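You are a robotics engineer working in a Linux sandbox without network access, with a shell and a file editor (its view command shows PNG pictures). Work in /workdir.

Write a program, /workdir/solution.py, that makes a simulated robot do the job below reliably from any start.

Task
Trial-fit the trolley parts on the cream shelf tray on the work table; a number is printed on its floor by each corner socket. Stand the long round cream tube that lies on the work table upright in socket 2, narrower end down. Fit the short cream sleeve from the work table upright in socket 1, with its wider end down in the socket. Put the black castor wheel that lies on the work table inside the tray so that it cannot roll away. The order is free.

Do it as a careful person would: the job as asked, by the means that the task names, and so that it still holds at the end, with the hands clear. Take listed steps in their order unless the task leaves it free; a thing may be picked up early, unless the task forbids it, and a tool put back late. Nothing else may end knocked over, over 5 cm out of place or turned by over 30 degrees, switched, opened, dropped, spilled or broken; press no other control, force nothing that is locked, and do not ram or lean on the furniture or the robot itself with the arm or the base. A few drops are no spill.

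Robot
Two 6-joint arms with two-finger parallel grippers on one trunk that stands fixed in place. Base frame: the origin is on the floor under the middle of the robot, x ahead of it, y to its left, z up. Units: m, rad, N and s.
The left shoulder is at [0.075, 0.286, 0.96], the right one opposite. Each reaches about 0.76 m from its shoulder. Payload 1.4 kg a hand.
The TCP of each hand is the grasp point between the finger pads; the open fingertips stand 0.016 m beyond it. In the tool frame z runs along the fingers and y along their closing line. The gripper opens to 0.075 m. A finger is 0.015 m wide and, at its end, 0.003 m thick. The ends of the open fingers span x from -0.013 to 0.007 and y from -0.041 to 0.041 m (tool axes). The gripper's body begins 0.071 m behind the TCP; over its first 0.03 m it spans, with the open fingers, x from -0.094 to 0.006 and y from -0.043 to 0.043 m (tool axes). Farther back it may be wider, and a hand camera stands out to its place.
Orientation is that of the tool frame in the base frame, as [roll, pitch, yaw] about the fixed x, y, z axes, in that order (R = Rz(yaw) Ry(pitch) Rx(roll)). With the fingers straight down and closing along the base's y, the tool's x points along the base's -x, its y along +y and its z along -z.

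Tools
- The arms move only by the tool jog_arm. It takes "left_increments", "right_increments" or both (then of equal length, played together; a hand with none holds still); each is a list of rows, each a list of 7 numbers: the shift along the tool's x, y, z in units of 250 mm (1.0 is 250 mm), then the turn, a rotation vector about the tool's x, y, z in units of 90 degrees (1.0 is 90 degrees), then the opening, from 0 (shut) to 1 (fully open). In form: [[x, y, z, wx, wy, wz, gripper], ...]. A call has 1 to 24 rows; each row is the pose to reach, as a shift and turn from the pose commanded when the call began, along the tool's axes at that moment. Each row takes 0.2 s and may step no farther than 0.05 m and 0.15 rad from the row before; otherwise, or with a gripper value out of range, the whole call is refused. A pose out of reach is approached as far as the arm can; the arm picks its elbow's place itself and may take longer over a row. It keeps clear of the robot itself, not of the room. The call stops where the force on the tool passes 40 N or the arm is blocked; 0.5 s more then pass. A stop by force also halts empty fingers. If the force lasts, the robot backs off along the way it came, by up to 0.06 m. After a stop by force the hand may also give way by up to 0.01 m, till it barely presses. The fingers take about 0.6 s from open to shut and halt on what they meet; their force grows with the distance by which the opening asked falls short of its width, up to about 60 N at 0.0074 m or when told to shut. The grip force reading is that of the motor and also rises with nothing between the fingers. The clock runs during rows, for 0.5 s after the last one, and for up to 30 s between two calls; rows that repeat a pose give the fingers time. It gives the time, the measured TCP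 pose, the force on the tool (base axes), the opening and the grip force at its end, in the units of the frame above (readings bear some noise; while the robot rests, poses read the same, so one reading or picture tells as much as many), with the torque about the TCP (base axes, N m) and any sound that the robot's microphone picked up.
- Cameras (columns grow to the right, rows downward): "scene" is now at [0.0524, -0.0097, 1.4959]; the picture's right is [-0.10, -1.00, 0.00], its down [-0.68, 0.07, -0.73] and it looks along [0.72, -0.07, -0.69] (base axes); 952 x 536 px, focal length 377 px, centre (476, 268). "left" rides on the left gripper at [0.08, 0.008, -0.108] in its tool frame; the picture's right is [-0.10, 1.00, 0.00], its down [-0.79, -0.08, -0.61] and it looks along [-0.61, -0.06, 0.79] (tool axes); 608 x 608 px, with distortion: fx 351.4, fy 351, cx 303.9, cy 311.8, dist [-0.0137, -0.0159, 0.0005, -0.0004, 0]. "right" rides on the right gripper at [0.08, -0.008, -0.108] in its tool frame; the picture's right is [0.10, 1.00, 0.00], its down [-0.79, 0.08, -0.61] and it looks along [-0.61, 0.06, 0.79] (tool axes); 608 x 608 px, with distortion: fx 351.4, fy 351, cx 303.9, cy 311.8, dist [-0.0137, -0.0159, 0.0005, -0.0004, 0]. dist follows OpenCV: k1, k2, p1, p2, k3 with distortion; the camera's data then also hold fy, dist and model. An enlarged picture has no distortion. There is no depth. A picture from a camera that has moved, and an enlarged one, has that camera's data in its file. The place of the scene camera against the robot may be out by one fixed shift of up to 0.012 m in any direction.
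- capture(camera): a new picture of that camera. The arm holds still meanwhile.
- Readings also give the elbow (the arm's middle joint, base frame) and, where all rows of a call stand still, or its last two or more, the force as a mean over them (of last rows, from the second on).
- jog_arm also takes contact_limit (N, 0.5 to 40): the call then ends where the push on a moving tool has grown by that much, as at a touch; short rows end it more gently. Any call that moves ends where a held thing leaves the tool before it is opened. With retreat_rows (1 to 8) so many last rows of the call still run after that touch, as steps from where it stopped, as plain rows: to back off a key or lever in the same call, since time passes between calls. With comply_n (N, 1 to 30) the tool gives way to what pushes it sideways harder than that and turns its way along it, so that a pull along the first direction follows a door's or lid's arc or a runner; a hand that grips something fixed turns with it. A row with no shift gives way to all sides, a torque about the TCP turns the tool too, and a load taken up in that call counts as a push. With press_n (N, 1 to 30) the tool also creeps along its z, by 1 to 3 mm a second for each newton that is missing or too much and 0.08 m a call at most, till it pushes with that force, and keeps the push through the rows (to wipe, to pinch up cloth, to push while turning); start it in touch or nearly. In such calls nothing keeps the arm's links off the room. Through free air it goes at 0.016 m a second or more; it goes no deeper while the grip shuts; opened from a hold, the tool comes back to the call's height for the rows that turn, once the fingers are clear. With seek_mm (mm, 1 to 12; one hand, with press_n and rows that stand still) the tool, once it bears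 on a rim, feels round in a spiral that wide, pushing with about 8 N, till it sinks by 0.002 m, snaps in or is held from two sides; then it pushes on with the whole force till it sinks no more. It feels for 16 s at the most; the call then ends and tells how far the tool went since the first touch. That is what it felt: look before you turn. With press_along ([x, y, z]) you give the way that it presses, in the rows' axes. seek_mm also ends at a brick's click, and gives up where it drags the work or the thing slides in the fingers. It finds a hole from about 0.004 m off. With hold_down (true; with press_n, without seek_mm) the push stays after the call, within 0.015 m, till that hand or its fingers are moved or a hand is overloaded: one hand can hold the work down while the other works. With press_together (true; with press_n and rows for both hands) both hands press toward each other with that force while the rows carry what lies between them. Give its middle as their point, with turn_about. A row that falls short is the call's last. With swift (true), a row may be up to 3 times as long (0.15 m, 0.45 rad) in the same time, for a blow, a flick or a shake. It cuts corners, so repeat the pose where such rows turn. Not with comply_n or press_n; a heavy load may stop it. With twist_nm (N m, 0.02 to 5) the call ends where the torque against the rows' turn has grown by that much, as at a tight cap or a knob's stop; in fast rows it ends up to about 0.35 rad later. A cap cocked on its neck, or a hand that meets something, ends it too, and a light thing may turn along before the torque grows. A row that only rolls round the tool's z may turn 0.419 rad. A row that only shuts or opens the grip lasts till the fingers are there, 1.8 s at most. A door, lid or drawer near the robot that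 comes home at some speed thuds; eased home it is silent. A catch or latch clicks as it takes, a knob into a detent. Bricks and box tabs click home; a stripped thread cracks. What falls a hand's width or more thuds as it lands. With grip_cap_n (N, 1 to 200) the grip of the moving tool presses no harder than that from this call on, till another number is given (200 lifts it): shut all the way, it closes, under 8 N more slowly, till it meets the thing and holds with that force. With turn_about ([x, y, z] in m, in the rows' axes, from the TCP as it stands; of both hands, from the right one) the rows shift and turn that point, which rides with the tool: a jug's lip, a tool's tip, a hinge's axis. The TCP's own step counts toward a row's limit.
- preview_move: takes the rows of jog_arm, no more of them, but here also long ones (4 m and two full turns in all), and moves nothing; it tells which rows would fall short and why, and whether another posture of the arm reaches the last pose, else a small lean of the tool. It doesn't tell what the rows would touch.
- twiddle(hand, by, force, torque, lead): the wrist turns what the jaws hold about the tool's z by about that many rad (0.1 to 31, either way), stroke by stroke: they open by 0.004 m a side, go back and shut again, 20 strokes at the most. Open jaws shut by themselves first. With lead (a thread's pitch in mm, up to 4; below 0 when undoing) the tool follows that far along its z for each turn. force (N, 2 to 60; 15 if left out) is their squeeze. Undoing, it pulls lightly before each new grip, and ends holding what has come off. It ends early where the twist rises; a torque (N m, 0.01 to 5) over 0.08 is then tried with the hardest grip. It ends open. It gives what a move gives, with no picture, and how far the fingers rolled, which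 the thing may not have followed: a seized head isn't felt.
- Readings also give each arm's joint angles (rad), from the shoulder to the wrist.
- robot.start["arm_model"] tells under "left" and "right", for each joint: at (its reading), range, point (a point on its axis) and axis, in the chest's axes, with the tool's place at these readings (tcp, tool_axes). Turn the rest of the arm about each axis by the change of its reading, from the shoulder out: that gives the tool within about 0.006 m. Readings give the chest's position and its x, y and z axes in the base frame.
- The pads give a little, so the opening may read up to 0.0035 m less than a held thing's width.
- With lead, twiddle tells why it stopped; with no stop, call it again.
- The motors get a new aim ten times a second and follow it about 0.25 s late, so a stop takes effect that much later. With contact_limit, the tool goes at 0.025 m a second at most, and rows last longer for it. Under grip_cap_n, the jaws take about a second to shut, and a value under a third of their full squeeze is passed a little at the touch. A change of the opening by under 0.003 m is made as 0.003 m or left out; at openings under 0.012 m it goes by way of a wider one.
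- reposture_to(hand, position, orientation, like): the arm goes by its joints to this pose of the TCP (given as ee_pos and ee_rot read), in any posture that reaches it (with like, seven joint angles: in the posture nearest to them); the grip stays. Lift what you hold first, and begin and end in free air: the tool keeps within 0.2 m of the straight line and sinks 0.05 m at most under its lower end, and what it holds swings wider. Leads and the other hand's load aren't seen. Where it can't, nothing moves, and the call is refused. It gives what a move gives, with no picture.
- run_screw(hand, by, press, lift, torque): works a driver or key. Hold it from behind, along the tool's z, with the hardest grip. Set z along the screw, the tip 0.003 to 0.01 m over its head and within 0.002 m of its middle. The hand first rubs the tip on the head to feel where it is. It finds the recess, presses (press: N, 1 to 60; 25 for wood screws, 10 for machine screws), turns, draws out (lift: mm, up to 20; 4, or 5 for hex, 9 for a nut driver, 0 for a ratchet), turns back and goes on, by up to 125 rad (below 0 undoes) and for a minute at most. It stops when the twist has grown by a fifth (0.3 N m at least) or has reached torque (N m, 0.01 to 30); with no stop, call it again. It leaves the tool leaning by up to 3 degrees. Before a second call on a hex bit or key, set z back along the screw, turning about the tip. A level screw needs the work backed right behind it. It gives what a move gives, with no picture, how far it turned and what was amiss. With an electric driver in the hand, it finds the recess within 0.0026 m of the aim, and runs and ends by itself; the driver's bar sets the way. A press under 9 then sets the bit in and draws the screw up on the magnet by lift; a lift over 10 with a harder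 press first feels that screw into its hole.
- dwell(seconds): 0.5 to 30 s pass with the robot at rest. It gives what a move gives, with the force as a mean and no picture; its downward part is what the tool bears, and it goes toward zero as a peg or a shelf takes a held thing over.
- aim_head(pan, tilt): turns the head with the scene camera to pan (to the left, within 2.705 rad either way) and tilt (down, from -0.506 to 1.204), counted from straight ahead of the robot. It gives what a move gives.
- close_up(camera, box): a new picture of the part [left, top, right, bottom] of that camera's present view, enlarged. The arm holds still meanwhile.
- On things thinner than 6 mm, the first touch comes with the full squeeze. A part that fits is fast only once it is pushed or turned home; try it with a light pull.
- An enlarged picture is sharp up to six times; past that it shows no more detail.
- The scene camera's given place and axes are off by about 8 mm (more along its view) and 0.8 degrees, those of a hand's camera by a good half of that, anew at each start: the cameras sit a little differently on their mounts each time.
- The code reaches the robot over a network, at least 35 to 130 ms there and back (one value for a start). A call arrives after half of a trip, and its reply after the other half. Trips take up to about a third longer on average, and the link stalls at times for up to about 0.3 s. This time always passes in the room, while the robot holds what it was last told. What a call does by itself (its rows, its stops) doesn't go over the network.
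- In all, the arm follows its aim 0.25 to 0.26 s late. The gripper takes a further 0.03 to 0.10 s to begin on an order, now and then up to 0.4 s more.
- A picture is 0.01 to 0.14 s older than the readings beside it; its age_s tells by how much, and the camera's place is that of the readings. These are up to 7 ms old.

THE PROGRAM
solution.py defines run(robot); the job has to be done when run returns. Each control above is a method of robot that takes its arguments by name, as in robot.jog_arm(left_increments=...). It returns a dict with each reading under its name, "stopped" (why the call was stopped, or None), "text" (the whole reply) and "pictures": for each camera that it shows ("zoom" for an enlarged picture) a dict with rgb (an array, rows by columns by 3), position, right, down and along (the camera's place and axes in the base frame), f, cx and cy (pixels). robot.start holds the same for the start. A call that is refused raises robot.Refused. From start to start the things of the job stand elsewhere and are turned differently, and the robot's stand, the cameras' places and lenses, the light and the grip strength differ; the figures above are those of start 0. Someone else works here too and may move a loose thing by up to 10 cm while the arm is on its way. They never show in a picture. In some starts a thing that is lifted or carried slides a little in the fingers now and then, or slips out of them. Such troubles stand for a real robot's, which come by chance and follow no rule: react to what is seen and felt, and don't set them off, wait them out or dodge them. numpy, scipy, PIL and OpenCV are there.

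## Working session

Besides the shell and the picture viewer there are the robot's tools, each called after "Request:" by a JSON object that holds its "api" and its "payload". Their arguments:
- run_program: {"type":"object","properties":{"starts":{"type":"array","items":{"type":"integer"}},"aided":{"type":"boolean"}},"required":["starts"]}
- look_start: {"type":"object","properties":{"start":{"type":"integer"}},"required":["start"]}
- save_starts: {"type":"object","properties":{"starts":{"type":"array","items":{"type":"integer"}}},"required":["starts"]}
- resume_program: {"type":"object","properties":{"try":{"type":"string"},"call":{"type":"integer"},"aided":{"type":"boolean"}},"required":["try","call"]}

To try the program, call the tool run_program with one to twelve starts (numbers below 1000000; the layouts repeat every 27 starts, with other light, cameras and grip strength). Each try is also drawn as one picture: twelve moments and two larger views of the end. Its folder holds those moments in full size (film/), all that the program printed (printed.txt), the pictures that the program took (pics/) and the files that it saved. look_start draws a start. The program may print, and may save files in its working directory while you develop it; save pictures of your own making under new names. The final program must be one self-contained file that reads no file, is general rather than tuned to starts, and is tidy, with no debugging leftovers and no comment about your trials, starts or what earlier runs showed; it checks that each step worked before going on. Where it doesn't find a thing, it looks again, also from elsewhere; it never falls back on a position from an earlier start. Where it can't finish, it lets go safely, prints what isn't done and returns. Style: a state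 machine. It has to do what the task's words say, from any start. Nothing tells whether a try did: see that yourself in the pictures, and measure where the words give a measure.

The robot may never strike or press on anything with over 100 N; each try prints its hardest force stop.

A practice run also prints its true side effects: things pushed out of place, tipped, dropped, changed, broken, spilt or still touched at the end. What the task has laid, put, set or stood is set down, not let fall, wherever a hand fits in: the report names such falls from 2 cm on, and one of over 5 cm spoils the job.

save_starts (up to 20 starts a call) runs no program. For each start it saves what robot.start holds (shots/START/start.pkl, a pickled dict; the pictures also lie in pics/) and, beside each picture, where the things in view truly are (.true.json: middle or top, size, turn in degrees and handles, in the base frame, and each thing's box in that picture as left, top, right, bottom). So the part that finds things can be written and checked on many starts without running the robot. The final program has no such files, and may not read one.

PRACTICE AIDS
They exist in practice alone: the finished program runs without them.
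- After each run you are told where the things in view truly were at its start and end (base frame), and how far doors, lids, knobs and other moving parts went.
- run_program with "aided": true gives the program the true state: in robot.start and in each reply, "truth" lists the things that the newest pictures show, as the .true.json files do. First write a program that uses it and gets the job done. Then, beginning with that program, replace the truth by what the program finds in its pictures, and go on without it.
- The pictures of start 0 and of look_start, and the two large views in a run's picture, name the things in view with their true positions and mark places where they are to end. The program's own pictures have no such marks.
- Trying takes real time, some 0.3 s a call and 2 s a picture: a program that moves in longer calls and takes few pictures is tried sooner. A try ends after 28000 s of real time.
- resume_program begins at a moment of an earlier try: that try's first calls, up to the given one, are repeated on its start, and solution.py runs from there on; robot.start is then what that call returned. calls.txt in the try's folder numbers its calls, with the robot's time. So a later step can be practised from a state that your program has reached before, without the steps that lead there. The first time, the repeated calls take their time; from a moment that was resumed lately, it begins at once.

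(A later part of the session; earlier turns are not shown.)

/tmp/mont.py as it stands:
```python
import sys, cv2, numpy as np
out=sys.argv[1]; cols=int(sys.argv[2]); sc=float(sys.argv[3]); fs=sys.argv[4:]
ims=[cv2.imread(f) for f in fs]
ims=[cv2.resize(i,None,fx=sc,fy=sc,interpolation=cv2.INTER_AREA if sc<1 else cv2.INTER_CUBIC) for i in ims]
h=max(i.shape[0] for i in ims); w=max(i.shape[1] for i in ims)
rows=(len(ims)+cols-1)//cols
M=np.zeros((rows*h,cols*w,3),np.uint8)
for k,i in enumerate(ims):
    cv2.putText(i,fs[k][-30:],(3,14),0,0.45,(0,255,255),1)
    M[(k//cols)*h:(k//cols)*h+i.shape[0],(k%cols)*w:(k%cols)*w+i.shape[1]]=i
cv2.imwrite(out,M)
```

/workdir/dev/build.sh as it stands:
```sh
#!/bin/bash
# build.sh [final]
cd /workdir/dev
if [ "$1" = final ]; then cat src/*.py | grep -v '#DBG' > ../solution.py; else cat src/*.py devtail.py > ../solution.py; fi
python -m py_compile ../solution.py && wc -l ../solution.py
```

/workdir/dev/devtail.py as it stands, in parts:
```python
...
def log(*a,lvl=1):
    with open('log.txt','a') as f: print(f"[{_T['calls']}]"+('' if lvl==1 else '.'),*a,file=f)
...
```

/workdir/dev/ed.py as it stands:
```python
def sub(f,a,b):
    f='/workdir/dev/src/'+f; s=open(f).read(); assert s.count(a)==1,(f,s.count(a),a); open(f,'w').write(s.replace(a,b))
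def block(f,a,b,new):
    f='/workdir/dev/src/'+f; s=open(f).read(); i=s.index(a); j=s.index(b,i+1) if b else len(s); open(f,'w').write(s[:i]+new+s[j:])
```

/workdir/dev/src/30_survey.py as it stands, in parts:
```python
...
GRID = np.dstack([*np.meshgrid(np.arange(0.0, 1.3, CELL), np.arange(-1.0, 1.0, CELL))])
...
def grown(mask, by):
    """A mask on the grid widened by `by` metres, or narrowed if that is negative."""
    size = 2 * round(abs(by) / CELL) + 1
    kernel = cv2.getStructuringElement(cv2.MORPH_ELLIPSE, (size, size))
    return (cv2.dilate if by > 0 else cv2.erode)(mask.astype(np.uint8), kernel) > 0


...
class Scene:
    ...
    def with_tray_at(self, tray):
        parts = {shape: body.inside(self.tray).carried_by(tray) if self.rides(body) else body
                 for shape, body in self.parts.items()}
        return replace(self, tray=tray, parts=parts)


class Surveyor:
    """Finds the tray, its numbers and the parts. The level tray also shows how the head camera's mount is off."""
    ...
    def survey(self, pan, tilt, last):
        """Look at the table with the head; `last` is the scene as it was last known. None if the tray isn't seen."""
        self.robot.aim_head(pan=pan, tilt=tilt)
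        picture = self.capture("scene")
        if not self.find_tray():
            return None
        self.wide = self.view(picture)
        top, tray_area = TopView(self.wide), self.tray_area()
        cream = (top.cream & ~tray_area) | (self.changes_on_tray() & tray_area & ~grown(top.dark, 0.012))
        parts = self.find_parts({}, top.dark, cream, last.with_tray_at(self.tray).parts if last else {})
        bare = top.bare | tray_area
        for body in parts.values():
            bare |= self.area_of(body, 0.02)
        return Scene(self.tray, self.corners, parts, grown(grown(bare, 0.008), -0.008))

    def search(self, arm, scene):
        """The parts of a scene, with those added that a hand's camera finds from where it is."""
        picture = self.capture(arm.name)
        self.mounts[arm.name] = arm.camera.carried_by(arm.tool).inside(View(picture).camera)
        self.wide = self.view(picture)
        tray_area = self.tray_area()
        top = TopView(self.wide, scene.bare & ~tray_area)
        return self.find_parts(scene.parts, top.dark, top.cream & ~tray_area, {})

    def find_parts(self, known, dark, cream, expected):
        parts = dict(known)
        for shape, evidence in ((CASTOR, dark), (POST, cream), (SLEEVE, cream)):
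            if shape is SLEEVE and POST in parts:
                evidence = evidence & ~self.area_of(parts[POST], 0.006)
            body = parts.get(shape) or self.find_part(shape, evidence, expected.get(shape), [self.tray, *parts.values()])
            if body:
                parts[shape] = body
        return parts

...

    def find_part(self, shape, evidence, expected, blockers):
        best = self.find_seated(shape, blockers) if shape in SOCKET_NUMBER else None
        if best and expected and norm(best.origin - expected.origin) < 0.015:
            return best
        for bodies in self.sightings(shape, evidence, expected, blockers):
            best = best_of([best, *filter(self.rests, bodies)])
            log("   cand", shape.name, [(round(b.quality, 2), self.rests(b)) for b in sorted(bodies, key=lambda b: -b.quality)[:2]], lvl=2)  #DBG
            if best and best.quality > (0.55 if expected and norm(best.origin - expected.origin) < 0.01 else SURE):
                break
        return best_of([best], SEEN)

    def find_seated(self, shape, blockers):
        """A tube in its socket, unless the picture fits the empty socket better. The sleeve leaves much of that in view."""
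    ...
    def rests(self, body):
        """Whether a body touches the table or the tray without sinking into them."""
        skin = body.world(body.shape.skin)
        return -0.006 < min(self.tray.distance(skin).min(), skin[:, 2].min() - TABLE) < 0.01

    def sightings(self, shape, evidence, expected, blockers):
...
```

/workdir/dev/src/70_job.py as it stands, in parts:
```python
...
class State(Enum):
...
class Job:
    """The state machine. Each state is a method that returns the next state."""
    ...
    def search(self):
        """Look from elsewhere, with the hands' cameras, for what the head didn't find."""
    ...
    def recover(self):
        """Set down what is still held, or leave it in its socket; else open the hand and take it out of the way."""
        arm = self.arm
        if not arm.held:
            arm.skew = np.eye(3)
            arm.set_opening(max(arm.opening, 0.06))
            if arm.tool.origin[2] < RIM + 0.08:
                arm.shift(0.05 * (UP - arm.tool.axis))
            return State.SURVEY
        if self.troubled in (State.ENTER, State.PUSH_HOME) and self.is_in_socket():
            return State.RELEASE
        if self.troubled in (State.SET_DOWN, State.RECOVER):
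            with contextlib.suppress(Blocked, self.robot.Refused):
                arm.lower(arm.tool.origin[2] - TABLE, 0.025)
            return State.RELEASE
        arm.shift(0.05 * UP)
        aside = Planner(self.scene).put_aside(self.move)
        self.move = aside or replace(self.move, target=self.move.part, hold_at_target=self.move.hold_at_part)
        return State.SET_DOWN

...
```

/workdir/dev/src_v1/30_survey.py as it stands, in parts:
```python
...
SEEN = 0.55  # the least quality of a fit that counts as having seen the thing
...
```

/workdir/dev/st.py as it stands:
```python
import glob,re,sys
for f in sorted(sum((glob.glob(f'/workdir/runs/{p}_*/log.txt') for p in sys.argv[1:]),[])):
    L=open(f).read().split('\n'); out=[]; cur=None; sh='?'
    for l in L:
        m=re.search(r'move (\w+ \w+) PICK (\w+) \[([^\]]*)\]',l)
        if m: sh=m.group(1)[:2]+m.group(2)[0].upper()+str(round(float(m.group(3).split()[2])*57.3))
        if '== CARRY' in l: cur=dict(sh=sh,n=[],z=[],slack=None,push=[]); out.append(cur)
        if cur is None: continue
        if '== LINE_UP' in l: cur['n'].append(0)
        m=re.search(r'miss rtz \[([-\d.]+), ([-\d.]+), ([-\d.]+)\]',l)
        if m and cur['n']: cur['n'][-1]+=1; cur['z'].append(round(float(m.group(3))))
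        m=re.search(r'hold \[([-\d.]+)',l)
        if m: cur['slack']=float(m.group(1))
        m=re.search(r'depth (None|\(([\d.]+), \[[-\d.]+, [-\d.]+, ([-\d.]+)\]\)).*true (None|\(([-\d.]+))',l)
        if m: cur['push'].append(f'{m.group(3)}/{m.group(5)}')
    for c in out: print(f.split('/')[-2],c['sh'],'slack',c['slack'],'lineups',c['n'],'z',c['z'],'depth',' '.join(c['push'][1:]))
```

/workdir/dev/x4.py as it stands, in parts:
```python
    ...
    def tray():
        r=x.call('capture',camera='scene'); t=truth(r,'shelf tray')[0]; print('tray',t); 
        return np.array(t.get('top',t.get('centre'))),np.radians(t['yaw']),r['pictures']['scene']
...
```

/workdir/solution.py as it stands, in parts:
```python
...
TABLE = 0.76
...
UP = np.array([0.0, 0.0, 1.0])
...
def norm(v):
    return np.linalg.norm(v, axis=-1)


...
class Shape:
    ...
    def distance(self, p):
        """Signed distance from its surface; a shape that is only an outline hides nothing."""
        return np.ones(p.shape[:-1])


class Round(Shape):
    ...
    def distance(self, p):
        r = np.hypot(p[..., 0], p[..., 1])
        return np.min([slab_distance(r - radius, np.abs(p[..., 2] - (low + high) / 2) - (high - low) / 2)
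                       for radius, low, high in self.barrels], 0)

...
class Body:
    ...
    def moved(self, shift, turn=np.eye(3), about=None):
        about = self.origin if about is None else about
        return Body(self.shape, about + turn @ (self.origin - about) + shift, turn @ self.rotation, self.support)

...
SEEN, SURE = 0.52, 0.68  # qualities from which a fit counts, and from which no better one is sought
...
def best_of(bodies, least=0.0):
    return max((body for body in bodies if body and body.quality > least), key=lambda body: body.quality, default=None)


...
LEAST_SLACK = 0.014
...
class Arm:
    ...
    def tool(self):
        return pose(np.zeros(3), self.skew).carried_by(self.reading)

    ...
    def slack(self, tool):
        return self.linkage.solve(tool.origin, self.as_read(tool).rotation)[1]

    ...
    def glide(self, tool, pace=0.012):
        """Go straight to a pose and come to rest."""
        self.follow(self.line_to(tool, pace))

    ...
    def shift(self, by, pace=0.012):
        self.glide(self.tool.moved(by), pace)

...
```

```bash
cd /workdir && for r in 025_start27 025_start80 025_start63 025_start51; do echo $r; awk '/== SEARCH/{f=1} f{print} /== CHOOSE/{if(f) exit}' runs/$r/log.txt | grep -v jog | cut -c1-170 | grep -vE 'cand' | head; done; python dev/st.py 025
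```

```text
025_start27
[61] == SEARCH
[132] tray [725.5, -44.3, 805.0] -89.8 0.86 {1: 0, 2: 1, 3: 2, 4: 3} from home [0.0, 0.0, 0.0] 0.0 true [0.718, -0.047, 0.771]
[132]    castor wheel [448.9, -409.1, 790.7] q 0.65 lean 32.7 head 39.9 err [-19.1, -4.1, 1.7] None  
[132]    short sleeve [27.0, 970.6, 776.4] q 0.56 lean 90.4 head -2.9 err [-602.0, 732.6, -10.6] 0  [-475.0, 852.1, -28.4]
[132]    trolley post [695.4, -263.8, 801.1] q 0.59 lean 92.9 head -9.5 err [43.4, 107.2, 24.1] 90  [52.0, -25.8, 4.9]
[132] == CHOOSE
025_start80
[46] == SEARCH
[73] tray [511.7, 93.1, 805.0] 77.4 0.85 {1: 0, 2: 1, 3: 2, 4: 3} from home [0.0, 0.0, 0.0] 0.0 true [0.518, 0.098, 0.771]
[73]    castor wheel [138.3, 435.7, 785.0] q 0.63 lean 93.2 head 179.2 err [-129.7, 740.7, -4.0] None  
[73]    short sleeve [82.2, -1024.2, 772.1] q 0.53 lean 91.0 head -2.0 err [-160.8, -1423.2, -14.9] 0  [-664.6, -900.8, -32.5]
[73]    trolley post [452.0, 980.6, 786.8] q 0.55 lean 86.0 head -178.2 err [0.0, 1251.6, 9.8] 90  [-170.2, 786.4, -30.1]
[73] == CHOOSE
025_start63
[54] == SEARCH
[94] tray [666.3, 62.3, 805.0] 7.2 0.83 {3: 0, 4: 1, 1: 2, 2: 3} from home [0.0, 0.0, 0.0] 0.0 true [0.662, 0.053, 0.771]
[94]    castor wheel [267.3, -404.8, 790.1] q 0.81 lean 29.8 head 31.2 err [-0.7, 0.2, 1.1] None  
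[94]    short sleeve [275.3, 957.7, 773.3] q 0.54 lean 92.7 head 69.0 err [-84.7, 766.7, -13.7] 0  [-533.0, 601.4, -30.4]
[94]    trolley post [552.2, 798.2, 780.5] q 0.63 lean 89.3 head 175.4 err [100.2, 1169.2, 3.5] 90  [250.3, 495.0, -26.7]
[94] == CHOOSE
025_start51
[50] == SEARCH
[113] tray [512.2, 354.1, 805.0] -55.3 0.82 {3: 0, 4: 1, 1: 2, 2: 3} from home [0.0, 0.0, 0.0] 0.0 true [0.506, 0.363, 0.771]
[113]    castor wheel [537.3, -138.4, 794.6] q 0.75 lean 25.5 head 75.6 err [-9.7, 29.6, 5.6] None  
[113]    short sleeve [129.9, 528.0, 782.6] q 0.76 lean 4.3 head -19.6 err [-28.1, 9.0, -4.4] 0  [-683.7, 168.1, -49.4]
[113]    trolley post [677.4, -943.1, 774.1] q 0.56 lean 90.6 head -141.0 err [25.4, -930.1, -2.9] 90  [185.6, -1468.1, -29.2]
[113] == CHOOSE
025_start27 shL45 slack 106.1 lineups [3] z [19, 9, 11] depth 20.4/20.5
025_start27 loR70 slack 59.9 lineups [3] z [18, 9, 8] depth 20.7/20.0
025_start51 shL54 slack 51.8 lineups [3] z [7, 16, 11] depth 20.8/20.5
025_start51 loL70 slack 29.5 lineups [2] z [19, 8] depth None/20.0 None/20.0
025_start63 shL54 slack 29.6 lineups [4] z [19, 9, 0, 11] depth 20.4/20.5
025_start63 loR70 slack 113.8 lineups [2] z [18, 8] depth 20.9/20.0
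025_start80 shR54 slack 35.8 lineups [3] z [17, 11, 9] depth 20.5/20.5
025_start80 loL70 slack 50.2 lineups [6] z [23, 9, 9, 9, 9, 9] depth 20.1/20.0
```

```bash
cd /workdir && sed -n '375,402p;465,500p' runs/025_start80/log.txt | cut -c1-190 | grep -v cand; grep -E 'TROUBLE|move' runs/024_start80/log.txt | grep -v "isn't where" | cut -c1-150 | uniq -f1 -c | tail -12
```

```text
[282]   sight Round (0.81, [-7.8, -0.4, 5.6], [-0.1, -0.1, -0.1])
[282]   off 0.08 [-10.0, 0.2, 0.8] [-0.1, -0.2, 0.2]
[283].    jog 5 [31.3, -21.5, -27.6] miss [-0.4, -1.2, 8.4] [-2.9, 6.5, 0.9]
[284].    jog 2 [0.4, 1.2, -8.4] miss [-0.6, -0.6, 0.2] [-2.2, 4.2, 1.0]
[285]   sight Round (0.79, [-0.9, 2.5, 0.1], [-0.2, 0.1, -0.2])
[285]   off 0.035 [-0.8, 3.7, 0.6] [0.0, 0.2, 0.4]
[286].    jog 4 [22.1, -10.8, -26.0] miss [0.1, 0.3, 0.7] [-4.4, 7.4, 1.2]
[287]   sight Round (0.81, [-0.3, -0.1, 0.0], [0.1, -0.0, 0.1])
[287]   off 0.0 [0.1, -0.5, 0.5] [0.3, 0.0, -0.1]
[288].    jog 1 [0.0, 0.0, 0.0] miss [0.0, -0.5, -0.5] [-1.0, 1.5, 1.8]
[289] TEXT stopped in row 8 (left hand): the held thing left the tool; the commanded pose is now the measured one
[289].    jog 8 [0.0, 0.0, 80.0] miss [-0.9, 2.7, -20.8] [0.1, 0.9, -1.6]
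[289] TROUBLE the long tube left the fingers
[289] == RECOVER
[290].    jog 1 [0.0, 0.0, 0.0] miss [0.1, 0.1, 0.2] [0.4, -2.2, 0.1]
[291].    jog 9 [-28.1, 20.0, 86.2] miss [1.7, 1.2, -8.6] [3.1, -3.6, -1.0]
[291] == SURVEY
[292].    jog 24 [197.5, 388.1, 32.9] miss [-1.3, -0.8, 1.2] [-2.5, -0.1, -1.5]
[293].    jog 24 [-144.9, 335.7, 27.5] miss [-3.6, 0.6, -2.3] [-2.1, -0.3, -2.5]
[294].    jog 24 [-278.9, 75.9, 20.7] miss [-5.8, 0.7, -3.1] [2.4, 6.8, 2.9]
[295].    jog 14 [-113.2, -57.3, 8.1] miss [-6.8, 0.7, -3.0] [-1.1, 3.0, 1.5]
[301].    sockets [0.62, 0.82, 0.83, 0.87]
[304] tray [487.1, 98.9, 805.0] 85.7 0.8 {1: 0, 2: 1, 3: 2, 4: 3} from home [-24.7, 5.8, 0.0] 8.3 true [0.494, 0.102, 0.771]
[304]    castor wheel [338.4, 45.6, 793.3] q 0.75 lean 4.2 head -134.1 err [-6.6, -0.4, 1.3] None DONE 
[304]    short sleeve [724.1, -84.2, 811.2] q 0.64 lean 0.6 head -11.3 err [-8.9, -5.2, 0.2] 0 DONE [-0.3, 0.0, -20.8]
[304]    trolley post [436.3, -265.2, 778.2] q 0.79 lean 90.3 head -34.4 err [-10.7, -2.2, 0.2] 90  [-452.6, -414.1, -25.8]
[349].    jog 5 [8.3, -27.3, -34.1] miss [0.0, 1.6, 11.9] [-2.3, 5.2, 1.7]
[350].    jog 2 [-0.0, -1.6, -11.9] miss [0.9, -1.8, 1.7] [-0.6, 3.2, 0.6]
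[351]   sight Round (0.73, [-6.7, -1.7, 6.2], [-0.0, -0.0, -0.0])
[351]   off 0.035 [-4.1, -2.1, 6.0] [0.5, -0.1, -0.2]
[352].    jog 2 [-0.2, -7.4, -1.7] miss [0.1, -1.3, 0.4] [0.5, 0.2, -0.3]
[353]   sight Round (0.81, [-3.3, 0.0, 2.3], [-0.0, 0.0, -0.0])
[353]   off 0.035 [-2.0, 0.4, 1.7] [0.1, 0.1, -0.0]
[354].    jog 5 [7.1, -25.0, -26.0] miss [0.2, 0.6, 0.6] [-4.1, 10.8, 2.2]
[355]   sight Round (0.8, [-0.6, -0.8, 0.2], [-0.0, -0.0, -0.0])
[355]   off 0.0 [-0.7, -1.1, 0.9] [0.4, 0.3, 0.2]
[356].    jog 1 [0.0, 0.0, 0.0] miss [0.3, -0.6, 0.4] [-2.5, 5.9, 0.8]
[357] TEXT stopped in row 8 (left hand): the held thing left the tool; the commanded pose is now the measured one
[357].    jog 8 [0.0, 0.0, 80.0] miss [-1.2, 3.4, -20.9] [0.2, 0.2, -2.3]
[357] TROUBLE the long tube left the fingers
[357] == RECOVER
[358].    jog 1 [0.0, 0.0, 0.0] miss [0.4, 0.2, -0.5] [0.2, -0.9, -0.5]
[359].    jog 9 [-9.0, 33.6, 85.9] miss [-0.7, -2.9, -7.0] [3.2, -4.0, 0.2]
[359] == SURVEY
[360].    jog 24 [234.0, 407.0, 30.6] miss [3.9, 0.8, 1.7] [0.1, -0.1, -0.7]
[361].    jog 24 [-164.5, 352.6, 27.0] miss [4.7, 2.8, 0.9] [1.2, 0.6, -0.5]
[362].    jog 24 [-299.3, 43.9, 22.5] miss [3.6, 6.8, 1.7] [0.8, 3.8, 1.5]
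[363].    jog 8 [-64.0, -39.1, 5.6] miss [2.9, 7.3, 2.6] [-0.6, 3.4, 1.9]
[369].    sockets [0.61, 0.83, 0.85, 0.87]
[372] tray [487.1, 98.9, 805.0] 85.8 0.8 {1: 0, 2: 1, 3: 2, 4: 3} from home [-24.7, 5.8, 0.0] 8.3 true [0.494, 0.102, 0.771]
[372]    castor wheel [338.8, 45.7, 791.9] q 0.76 lean 4.0 head -130.2 err [-6.2, -0.3, -0.1] None DONE 
[372]    short sleeve [724.1, -84.2, 811.2] q 0.67 lean 0.5 head -14.4 err [-8.9, -5.2, 0.2] 0 DONE [-0.3, 0.1, -20.8]
[372]    trolley post [324.8, -325.0, 778.6] q 0.77 lean 90.4 head -76.2 err [-12.2, -1.0, 0.6] 90  [-464.4, -404.9, -25.2]
[372] == CHOOSE
[372] move long tube PICK left [0.08 0.   2.09 0.5  0.  ] [320.0, 385.0, 777.5] [0.1, -0.6, 166.2] False
[372] == PICK
[373].    jog 24 [267.3, 34.0, -36.3] miss [-2.5, -2.9, 0.1] [-2.1, -2.7, -0.9]
[374].    jog 24 [228.9, -260.9, -50.7] miss [-0.9, 1.5, 0.6] [0.6, 0.4, 1.9]
[375].    jog 24 [-93.3, -407.4, -63.0] miss [3.0, 1.9, 3.2] [-2.2, 2.3, 0.2]
[376].    jog 9 [-117.5, -105.9, -23.2] miss [3.9, 1.3, 2.3] [-2.7, 5.7, -0.7]
      1 [90] move short sleeve PICK right [0.05 0.01 0.94 0.2  1.  ] [719.4, -121.4, 785.0] [-0.0, -0.1, 61.9] True
      1 [171] move long tube SLIDE_TRAY left [0.06 0.   1.15 0.   1.  ] [474.1, 154.6, 805.0] [0.0, 0.0, 0.0] False
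      6 [195] move long tube PICK left [0.08 0.   2.3  0.5  0.  ] [250.0, 490.0, 777.5] [-0.1, -0.3, 19.6] False
      1 [357] TROUBLE the hand doesn't get to the long tube
      1 [373] move long tube PICK left [0.08 0.   2.3  0.5  0.  ] [250.0, 490.0, 777.5] [-0.1, -0.3, 19.6] False
      1 [403] move long tube PICK left [0.08 0.   2.3  0.5  0.  ] [250.0, 490.0, 777.5] [-0.1, -0.2, 19.6] False
      4 [432] move long tube PICK left [0.08 0.   2.3  0.5  0.  ] [250.0, 490.0, 777.5] [-0.1, -0.3, 19.6] False
      1 [539] TROUBLE the hand doesn't get to the long tube
      1 [560] move long tube PICK left [0.08 0.   2.3  0.5  0.  ] [250.0, 490.0, 777.5] [-0.1, -0.3, 19.6] False
      1 [606] move long tube PICK left [0.06 0.   1.22 0.   1.  ] [755.4, 258.0, 785.0] [-11.1, -89.8, 11.0] True
      1 [626] TROUBLE the long tube doesn't sit right in the fingers
      1 [653] move long tube PICK left [0.06 0.   1.22 0.   1.  ] [755.4, 258.0, 785.0] [-11.2, -89.5, 11.2] True
```

```bash
cd /workdir/runs/025_start80 && python /tmp/mont.py /tmp/m.png 3 0.5 snap/287_*.jpg snap/355_*.jpg $(ls snap/38[5-9]_*.jpg snap/39[0-2]_*.jpg | head -4); sed -n '500,530p' log.txt | grep -v cand | cut -c1-170
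```

```text
[376].    jog 9 [-117.5, -105.9, -23.2] miss [3.9, 1.3, 2.3] [-2.7, 5.7, -0.7]
[377]   sight Round (0.81, [-20.3, 1.8, 2.0], [-0.1, -4.1, -0.3])
[377]   off 0.08 [-16.3, -2.0, -0.7] [-4.2, -1.3, -0.5]
[378].    jog 3 [1.7, -14.4, 7.6] miss [2.1, -0.2, -5.6] [1.4, -1.2, 0.3]
[379]   sight Round (0.8, [-1.4, -1.0, -1.2], [-0.0, -0.1, -0.0])
[379]   off 0.08 [-3.0, -3.0, -6.8] [-0.6, -0.0, -0.1]
[380].    jog 5 [2.2, -21.7, -31.7] miss [0.4, -2.7, 9.1] [2.6, -3.0, 0.6]
[381].    jog 2 [-0.4, 2.7, -9.1] miss [-1.0, -0.7, 0.5] [-0.3, 2.2, 1.0]
[382]   sight Round (0.8, [-0.8, -0.7, -0.1], [-0.0, -0.0, -0.1])
[382]   off 0.035 [0.4, 0.5, -0.2] [0.3, -0.0, 0.3]
[383].    jog 4 [4.5, -16.2, -30.5] miss [-0.6, 1.6, -0.5] [-2.2, 6.7, 0.6]
[384]   sight Round (0.78, [-1.6, -0.9, 0.8], [0.0, 0.0, 0.0])
[384]   off 0.0 [-3.3, -0.8, 1.3] [0.2, -0.2, -0.1]
[385].    jog 2 [0.0, -3.6, 0.5] miss [-0.2, -1.1, -0.4] [-2.1, 4.7, 0.7]
[386]   sight Round (0.78, [-0.1, 0.3, -0.6], [0.0, 0.0, 0.0])
[386]   off 0.0 [0.5, 0.8, -1.3] [-0.1, 0.0, -0.0]
[387].    jog 1 [0.0, 0.0, 0.0] miss [0.1, -0.2, -0.1] [-2.1, 5.7, 0.6]
[388].    jog 8 [-5.4, 12.1, 80.0] miss [-2.0, 5.5, -22.7] [-0.3, 1.1, -2.1]
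[389]   held (0.8, [70.5, -0.1, -40.3], [-0.1, 0.0, -0.1]) 0.0335
[389] == SET_DOWN
[390].    jog 24 [18.9, 145.0, 73.8] miss [-3.3, -2.0, 3.7] [0.3, -1.0, -0.8]
[391].    jog 24 [117.3, 265.9, -24.0] miss [-3.0, -5.3, -0.6] [6.1, -3.3, -0.2]
[392].    jog 24 [-73.2, 247.3, -23.1] miss [-0.9, -8.8, -8.6] [2.0, -0.2, -1.5]
[393].    jog 7 [-42.0, 45.0, -5.3] miss [-0.5, -9.0, -9.6] [-0.6, 0.1, -0.9]
[394]   held (0.84, [67.0, -0.2, -46.0], [-0.0, 4.4, -0.0]) 0.0339
[395].    jog 13 [0.5, 9.0, -55.9] miss [2.1, 2.5, 4.5] [0.0, 0.6, 1.4]
[395]   above [2.1, 2.5, 19.5] [0.0, 0.6, 1.4]
[396].    jog 4 [0.0, 0.0, -8.0] miss [-0.3, 0.1, -0.1] [0.0, 0.2, 1.7]
[396].    lower [26.5, 8.1, 0.0]
[397].    jog 4 [0.0, 0.0, -8.0] miss [0.1, 0.1, 0.6] [0.2, -0.3, 1.6]
[397].    lower [26.5, 15.5, 0.6]ls: cannot access 'snap/39[0-2]_*.jpg': No such file or directory
```

View /tmp/m.png

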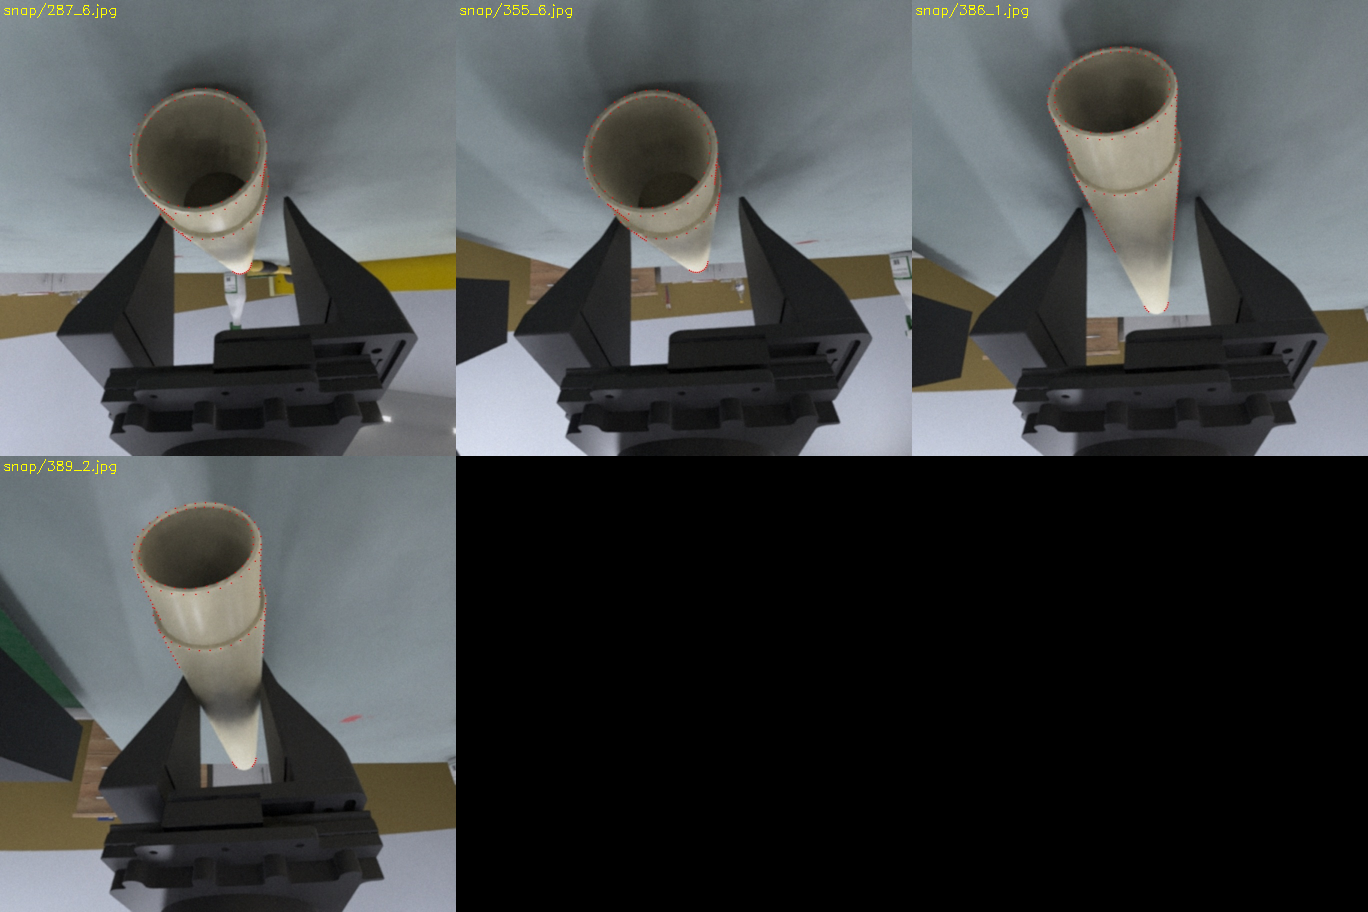

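```bash
cd /workdir && python - <<'EOF'
import glob,re,collections
C=collections.defaultdict(list)
for f in sorted(glob.glob('runs/0[12]*/log.txt')):
    cur=None; L=open(f).read().split('\n')
    for i,l in enumerate(L):
        m=re.search(r'move (\w+) \w+ PICK (\w+) \[([^\]]*)\]',l)
        if m:
            g=m.group(3).split(); cur=(m.group(1),g[0],round(float(g[2])*57.3))
        if cur and re.search('== (SET_DOWN|CARRY)',l): C[cur].append('ok'); cur2=cur
        if cur and 'left the fingers' in l:
            j=[x for x in L[i-3:i] if 'jog' in x]
            C[cur].append('SLIP'); print(f.split('/')[1],cur,j[-1][:70] if j else '')
for k in sorted(C): print(k,collections.Counter(C[k]))
EOF
```

```text
022_start18 ('long', '0.06', 70) [297].    jog 8 [0.0, 0.0, 80.0] miss [-4.5, -2.5, -33.8] [-0.9, 0.5, 
025_start80 ('long', '0.08', 132) [289].    jog 8 [0.0, 0.0, 80.0] miss [-0.9, 2.7, -20.8] [0.1, 0.9, -1
025_start80 ('long', '0.08', 132) [357].    jog 8 [0.0, 0.0, 80.0] miss [-1.2, 3.4, -20.9] [0.2, 0.2, -2
('castor', '0.', 0) Counter({'ok': 2})
('castor', '0.', 15) Counter({'ok': 7})
('castor', '0.', 30) Counter({'ok': 6})
('castor', '0.', 45) Counter({'ok': 5})
('long', '0.04', 132) Counter({'ok': 1})
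('long', '0.06', 66) Counter({'ok': 2})
('long', '0.06', 70) Counter({'ok': 19, 'SLIP': 1})
('long', '0.08', 105) Counter({'ok': 3})
('long', '0.08', 120) Counter({'ok': 3})
('long', '0.08', 132) Counter({'ok': 2, 'SLIP': 2})
('long', '0.15', 105) Counter({'ok': 4})
('long', '0.15', 120) Counter({'ok': 6})
('short', '0.05', 35) Counter({'ok': 8})
('short', '0.05', 45) Counter({'ok': 4})
('short', '0.05', 54) Counter({'ok': 14})
```

```bash
cd /workdir/dev && python - <<'EOF'
import sys; sys.path.insert(0,'/workdir/dev')
from ed import *
sub('30_survey.py','''        return self.find_parts(scene.parts, top.dark, top.cream & ~tray_area, {})
''','''        near = grown(scene.bare, 0.06) & (norm(GRID - self.wide.eye[:2]) < 0.65)
        return self.find_parts(scene.parts, top.dark & near, top.cream & near & ~tray_area, {}, SURE)
''')
sub('30_survey.py','''last.with_tray_at(self.tray).parts if last else {})''','''last.with_tray_at(self.tray).parts if last else {}, SEEN)''')
sub('30_survey.py','''    def find_parts(self, known, dark, cream, expected):''','''    def find_parts(self, known, dark, cream, expected, least):''')
sub('30_survey.py','''            body = parts.get(shape) or self.find_part(shape, evidence, expected.get(shape), [self.tray, *parts.values()])
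''','''            body = parts.get(shape) or self.find_part(shape, evidence, expected.get(shape), [self.tray, *parts.values()], least)
''')
sub('30_survey.py','''    def find_part(self, shape, evidence, expected, blockers):''','''    def find_part(self, shape, evidence, expected, blockers, least):''')
sub('30_survey.py','''        return best_of([best], SEEN)

    def find_seated''','''        return best_of([best], least)

    def find_seated''')
sub('30_survey.py','''        return -0.006 < min(self.tray.distance(skin).min(), skin[:, 2].min() - TABLE) < 0.01
''','''        clearance = min(self.tray.distance(skin).min(), skin[:, 2].min() - TABLE)
        return abs(clearance - 0.002) < (0.008 if self.camera == "scene" else 0.03)
''')
sub('70_job.py','''                arm.shift(0.05 * (UP - arm.tool.axis))
''','''                ways_out = [arm.tool.moved(0.05 * (UP - share * arm.tool.axis)) for share in (1, 0.5, 0)]
                with contextlib.suppress(Trouble):
                    arm.glide(max(ways_out, key=lambda tool: min(arm.slack(tool), LEAST_SLACK)))
''')
EOF
./build.sh && cat >> ../solution.py <<'EOF'
_sv=Surveyor.survey; _cnt=[0]
def _survey(self,pan,tilt,last):
    sc=_sv(self,pan,tilt,last); _cnt[0]+=1
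    if sc and _cnt[0]<=4: sc.parts={}
    return sc
Surveyor.survey=_survey
Job.choose=lambda self: State.END
EOF
cd /workdir; python - <<'EOF'
import glob,re,collections
import numpy as np
C=collections.defaultdict(list)
for f in sorted(glob.glob('runs/02[0-4]*/log.txt')):
    for l in open(f):
        m=re.search(r'(castor wheel|short sleeve|trolley post) \[([-\d.]+), ([-\d.]+), ([-\d.]+)\] q ([\d.]+) lean ([\d.]+).*err \[([^\]]*)\]',l)
        if m:
            e=np.linalg.norm([float(x) for x in m.group(7).split(',')]); z=float(m.group(4))
            k=(m.group(1),'seated' if z>803 and float(m.group(6))<10 and m.group(1)!='castor wheel' else 'free','bad' if e>25 else 'ok'); C[k].append(float(m.group(5)))
for k in sorted(C): print(k,len(C[k]),np.quantile(C[k],[0,.02,.1,.5,1]).round(2))
EOF
```

```text
1887 ../solution.py
('castor wheel', 'free', 'ok') 212 [0.58 0.65 0.68 0.73 0.88]
('short sleeve', 'free', 'bad') 20 [0.62 0.64 0.7  0.7  0.7 ]
('short sleeve', 'free', 'ok') 80 [0.57 0.59 0.68 0.72 0.79]
('short sleeve', 'seated', 'ok') 112 [0.55 0.6  0.61 0.66 0.79]
('trolley post', 'free', 'ok') 181 [0.71 0.73 0.79 0.81 0.88]
('trolley post', 'seated', 'ok') 31 [0.53 0.54 0.55 0.69 0.86]
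```

Request:
{"api": "run_program", "payload": {"starts": [27,80,63,51], "aided": true}}

```text
start 27: the program ran to its end; ended at 137 s after 132 calls; force stops 0; side effects: none; picture: runs/026_start27/film.png
truly, at the start (base frame, m): trolley post middle [0.652, -0.371, 0.777], turned -124.0 degrees; shelf tray socket number 2 top [0.468, -0.212, 0.785], turned -90.0 degrees; castor middle [0.496, -0.385, 0.768], turned 140.0 degrees; shelf tray top [0.718, -0.047, 0.771], turned -90.0 degrees; short sleeve middle [0.629, 0.238, 0.787], turned 75.0 degrees; shelf tray socket number 1 top [0.468, 0.118, 0.785], turned -90.0 degrees; castor wheel middle [0.473, -0.402, 0.799], turned to 57.9 degrees (shut 0.0, open 360.0); castor wheel middle [0.463, -0.409, 0.778], turned to 58.6 degrees (shut 0.0, open 360.0); castor swivel middle [0.474, -0.4, 0.784], turned to -8.3 degrees (shut 0.0, open 360.0)
truly, at the end (base frame, m): trolley post middle [0.652, -0.371, 0.777], turned -124.0 degrees; shelf tray socket number 2 top [0.468, -0.212, 0.785], turned -90.0 degrees; castor middle [0.496, -0.385, 0.768], turned 140.0 degrees; shelf tray top [0.718, -0.047, 0.771], turned -90.0 degrees; short sleeve middle [0.629, 0.238, 0.787], turned 75.0 degrees; shelf tray socket number 1 top [0.468, 0.118, 0.785], turned -90.0 degrees
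truly, parts that move: castor wheel turns from 0 (shut) to 360 (open) degrees: 57.9 at the start, 57.9 to 58.6 on the way, 58.6 at the end; castor swivel turns from 0 (shut) to 360 (open) degrees: -8.3 at the start, -8.3 to -8.3 on the way, -8.3 at the end

start 80: the program ran to its end; ended at 97 s after 85 calls; force stops 0; side effects: none; picture: runs/026_start80/film.png
truly, at the start (base frame, m): trolley post middle [0.452, -0.271, 0.777], turned -124.0 degrees; castor middle [0.296, -0.285, 0.768], turned 140.0 degrees; shelf tray top [0.518, 0.098, 0.771], turned 78.0 degrees; short sleeve middle [0.243, 0.399, 0.787], turned 135.0 degrees; shelf tray socket number 1 top [0.728, -0.116, 0.785], turned 78.0 degrees; castor wheel middle [0.273, -0.302, 0.799], turned to 57.9 degrees (shut 0.0, open 360.0); castor swivel middle [0.274, -0.3, 0.784], turned to -8.3 degrees (shut 0.0, open 360.0); castor wheel middle [0.263, -0.309, 0.778], turned to 58.6 degrees (shut 0.0, open 360.0); shelf tray middle [0.518, 0.098, 0.783], turned 78.0 degrees
truly, at the end (base frame, m): trolley post middle [0.452, -0.271, 0.777], turned -124.0 degrees; shelf tray socket number 2 top [0.797, 0.207, 0.785], turned 78.0 degrees; castor middle [0.296, -0.285, 0.768], turned 140.0 degrees; shelf tray top [0.518, 0.098, 0.771], turned 78.0 degrees; short sleeve middle [0.243, 0.399, 0.787], turned 135.0 degrees; shelf tray socket number 1 top [0.728, -0.116, 0.785], turned 78.0 degrees; castor wheel middle [0.273, -0.302, 0.799], turned to 57.9 degrees (shut 0.0, open 360.0); castor wheel middle [0.263, -0.309, 0.778], turned to 58.6 degrees (shut 0.0, open 360.0); castor swivel middle [0.274, -0.3, 0.784], turned to -8.3 degrees (shut 0.0, open 360.0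)
truly, parts that move: castor wheel turns from 0 (shut) to 360 (open) degrees: 57.9 at the start, 57.9 to 58.6 on the way, 58.6 at the end; castor swivel turns from 0 (shut) to 360 (open) degrees: -8.3 at the start, -8.3 to -8.3 on the way, -8.3 at the end

start 63: the program ran to its end; ended at 129 s after 105 calls; force stops 0; side effects: none; picture: runs/026_start63/film.png
truly, at the start (base frame, m): trolley post middle [0.452, -0.371, 0.777], turned -124.0 degrees; shelf tray socket number 2 top [0.471, 0.283, 0.785], turned -174.0 degrees; castor middle [0.296, -0.385, 0.768], turned 140.0 degrees; shelf tray top [0.662, 0.053, 0.771], turned -174.0 degrees; short sleeve middle [0.36, 0.191, 0.787], turned -5.0 degrees; castor wheel middle [0.273, -0.402, 0.799], turned to 57.9 degrees (shut 0.0, open 360.0); castor swivel middle [0.274, -0.4, 0.784], turned to -8.3 degrees (shut 0.0, open 360.0); castor wheel middle [0.263, -0.409, 0.778], turned to 58.6 degrees (shut 0.0, open 360.0)
truly, at the end (base frame, m): trolley post middle [0.452, -0.371, 0.777], turned -124.0 degrees; shelf tray socket number 2 top [0.471, 0.283, 0.785], turned -174.0 degrees; castor middle [0.296, -0.385, 0.768], turned 140.0 degrees; shelf tray top [0.662, 0.053, 0.771], turned -174.0 degrees; short sleeve middle [0.36, 0.191, 0.787], turned -5.0 degrees; shelf tray socket number 1 top [0.799, 0.319, 0.785], turned -174.0 degrees; castor wheel middle [0.273, -0.402, 0.799], turned to 57.9 degrees (shut 0.0, open 360.0); castor wheel middle [0.263, -0.409, 0.778], turned to 58.6 degrees (shut 0.0, open 360.0); castor swivel middle [0.274, -0.4, 0.784], turned to -8.3 degrees (shut 0.0, open 360.0)
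truly, parts that move: castor wheel turns from 0 (shut) to 360 (open) degrees: 57.9 at the start, 57.9 to 58.6 on the way, 58.6 at the end; castor swivel turns from 0 (shut) to 360 (open) degrees: -8.3 at the start, -8.3 to -8.3 on the way, -8.3 at the end

start 51: the program ran to its end; ended at 140 s after 120 calls; force stops 0; side effects: none; picture: runs/026_start51/film.png
truly, at the start (base frame, m): trolley post middle [0.652, -0.013, 0.777], turned -79.0 degrees; castor middle [0.552, -0.133, 0.768], turned -175.0 degrees; shelf tray top [0.506, 0.363, 0.771], turned 125.0 degrees; short sleeve middle [0.158, 0.519, 0.787], turned 129.0 degrees; shelf tray socket number 1 top [0.805, 0.37, 0.785], turned 125.0 degrees; castor wheel middle [0.548, -0.162, 0.799], turned to 57.9 degrees (shut 0.0, open 360.0); castor wheel middle [0.545, -0.174, 0.778], turned to 58.6 degrees (shut 0.0, open 360.0); castor swivel middle [0.547, -0.159, 0.784], turned to -8.3 degrees (shut 0.0, open 360.0); shelf tray middle [0.506, 0.363, 0.783], turned 125.0 degrees
truly, at the end (base frame, m): trolley post middle [0.652, -0.013, 0.777], turned -79.0 degrees; shelf tray socket number 2 top [0.617, 0.641, 0.785], turned 125.0 degrees; castor middle [0.552, -0.133, 0.768], turned -175.0 degrees; shelf tray top [0.506, 0.363, 0.771], turned 125.0 degrees; short sleeve middle [0.158, 0.519, 0.787], turned 129.0 degrees; shelf tray socket number 1 top [0.805, 0.37, 0.785], turned 125.0 degrees
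truly, parts that move: castor wheel turns from 0 (shut) to 360 (open) degrees: 57.9 at the start, 57.9 to 58.6 on the way, 58.6 at the end; castor swivel turns from 0 (shut) to 360 (open) degrees: -8.3 at the start, -8.3 to -8.3 on the way, -8.3 at the end
```

```bash
cd /workdir && for r in 026_start27 026_start80 026_start63 026_start51; do echo $r; awk '/== SEARCH/{f=1} f{print} /== CHOOSE/{if(f) exit}' runs/$r/log.txt | cut -c1-130 | grep -vE 'cand|jog' | head; done;  grep -h 'short sleeve \[' runs/02[0-4]*/log.txt | awk -F'err ' '{split($2,a,/[][,]/); if (a[2]^2+a[3]^2>625) print $0}' | cut -c1-120 | uniq -f1 | head -5
```

```text
026_start27
[63] == SEARCH
[132] tray [725.5, -44.3, 805.0] -89.8 0.86 {1: 0, 2: 1, 3: 2, 4: 3} from home [0.0, 0.0, 0.0] 0.0 true [0.718, -0.047, 0.771]
[132]    castor wheel NOT FOUND {'name': 'castor wheel', 'centre': [0.463, -0.409, 0.778], 'moves': 'turns', 'axis': [0.42, 0.27, 
[132]    short sleeve [625.4, 207.8, 790.4] q 0.74 lean 2.0 head 42.0 err [-3.6, -30.2, 3.4] 0  [149.7, 87.3, -41.5]
[132]    trolley post [631.6, -365.5, 770.7] q 0.89 lean 89.8 head -29.7 err [-20.4, 5.5, -6.3] 90  [7.9, -71.0, -35.0]
[132] == CHOOSE
026_start80
[47] == SEARCH
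[85] tray [511.7, 92.9, 805.0] 77.4 0.85 {1: 0, 2: 1, 3: 2, 4: 3} from home [0.0, 0.0, 0.0] 0.0 true [0.518, 0.098, 0.771]
[85]    castor wheel [257.8, -325.7, 792.6] q 0.7 lean 32.7 head 38.3 err [-10.2, -20.7, 3.6] None  
[85]    short sleeve [240.2, 421.3, 785.2] q 0.76 lean 3.6 head -93.0 err [-2.8, 22.3, -1.8] 0  [-479.4, 545.7, -46.7]
[85]    trolley post [433.5, -314.6, 806.8] q 0.72 lean 103.1 head -22.6 err [-18.5, -43.6, 29.8] 90  [-511.1, -450.5, 40.2]
[85] == CHOOSE
026_start63
[53] == SEARCH
[105] tray [666.3, 62.3, 805.0] 7.2 0.83 {3: 0, 4: 1, 1: 2, 2: 3} from home [0.0, 0.0, 0.0] 0.0 true [0.662, 0.053, 0.771]
[105]    castor wheel [266.8, -405.0, 789.9] q 0.8 lean 29.8 head 31.4 err [-1.2, -0.0, 0.9] None  
[105]    short sleeve [341.9, 184.9, 787.0] q 0.73 lean 2.6 head 4.0 err [-18.1, -6.1, 0.0] 0  [-458.0, -146.2, -44.9]
[105]    trolley post [449.3, -370.9, 773.7] q 0.88 lean 90.4 head -33.8 err [-2.7, 0.1, -3.3] 90  [-163.3, -566.1, -30.0]
[105] == CHOOSE
026_start51
[44] == SEARCH
[120] tray [512.2, 354.1, 805.0] -55.3 0.82 {3: 0, 4: 1, 1: 2, 2: 3} from home [0.0, 0.0, 0.0] 0.0 true [0.506, 0.363, 0.771]
[120]    castor wheel [536.2, -136.0, 794.5] q 0.75 lean 25.1 head 75.3 err [-10.8, 32.0, 5.5] None  
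[120]    short sleeve [129.9, 528.5, 782.7] q 0.76 lean 4.3 head -19.9 err [-28.1, 9.5, -4.3] 0  [-683.7, 168.6, -49.2]
[120]    trolley post NOT FOUND {'name': 'trolley post', 'centre': [0.652, -0.013, 0.777], 'size': [0.035, 0.035, 0.34], 'yaw': -7
[120] == CHOOSE
[361]    short sleeve [861.7, -106.0, 776.1] q 0.67 lean 88.4 head -7.4 err [58.7, -3.0, -34.9] 0  [18.6, -1.1, -29.7]
[109]    short sleeve [150.8, 522.0, 787.4] q 0.7 lean 0.3 head 78.7 err [11.8, -27.0, 0.4] 0  [-581.2, 148.4, -44.6]
[305]    short sleeve [150.8, 522.0, 787.4] q 0.7 lean 0.3 head 78.7 err [11.8, -27.0, 0.4] 0  [-581.2, 148.3, -44.6]
[354]    short sleeve [150.8, 522.0, 787.4] q 0.7 lean 0.3 head 78.7 err [11.8, -27.0, 0.4] 0  [-581.2, 148.4, -44.6]
[599]    short sleeve [150.8, 522.0, 787.4] q 0.7 lean 0.3 head 78.7 err [11.8, -27.0, 0.4] 0  [-581.2, 148.3, -44.6]
```

```bash
cd /workdir/dev && ./build.sh
```

```text
1887 ../solution.py
```

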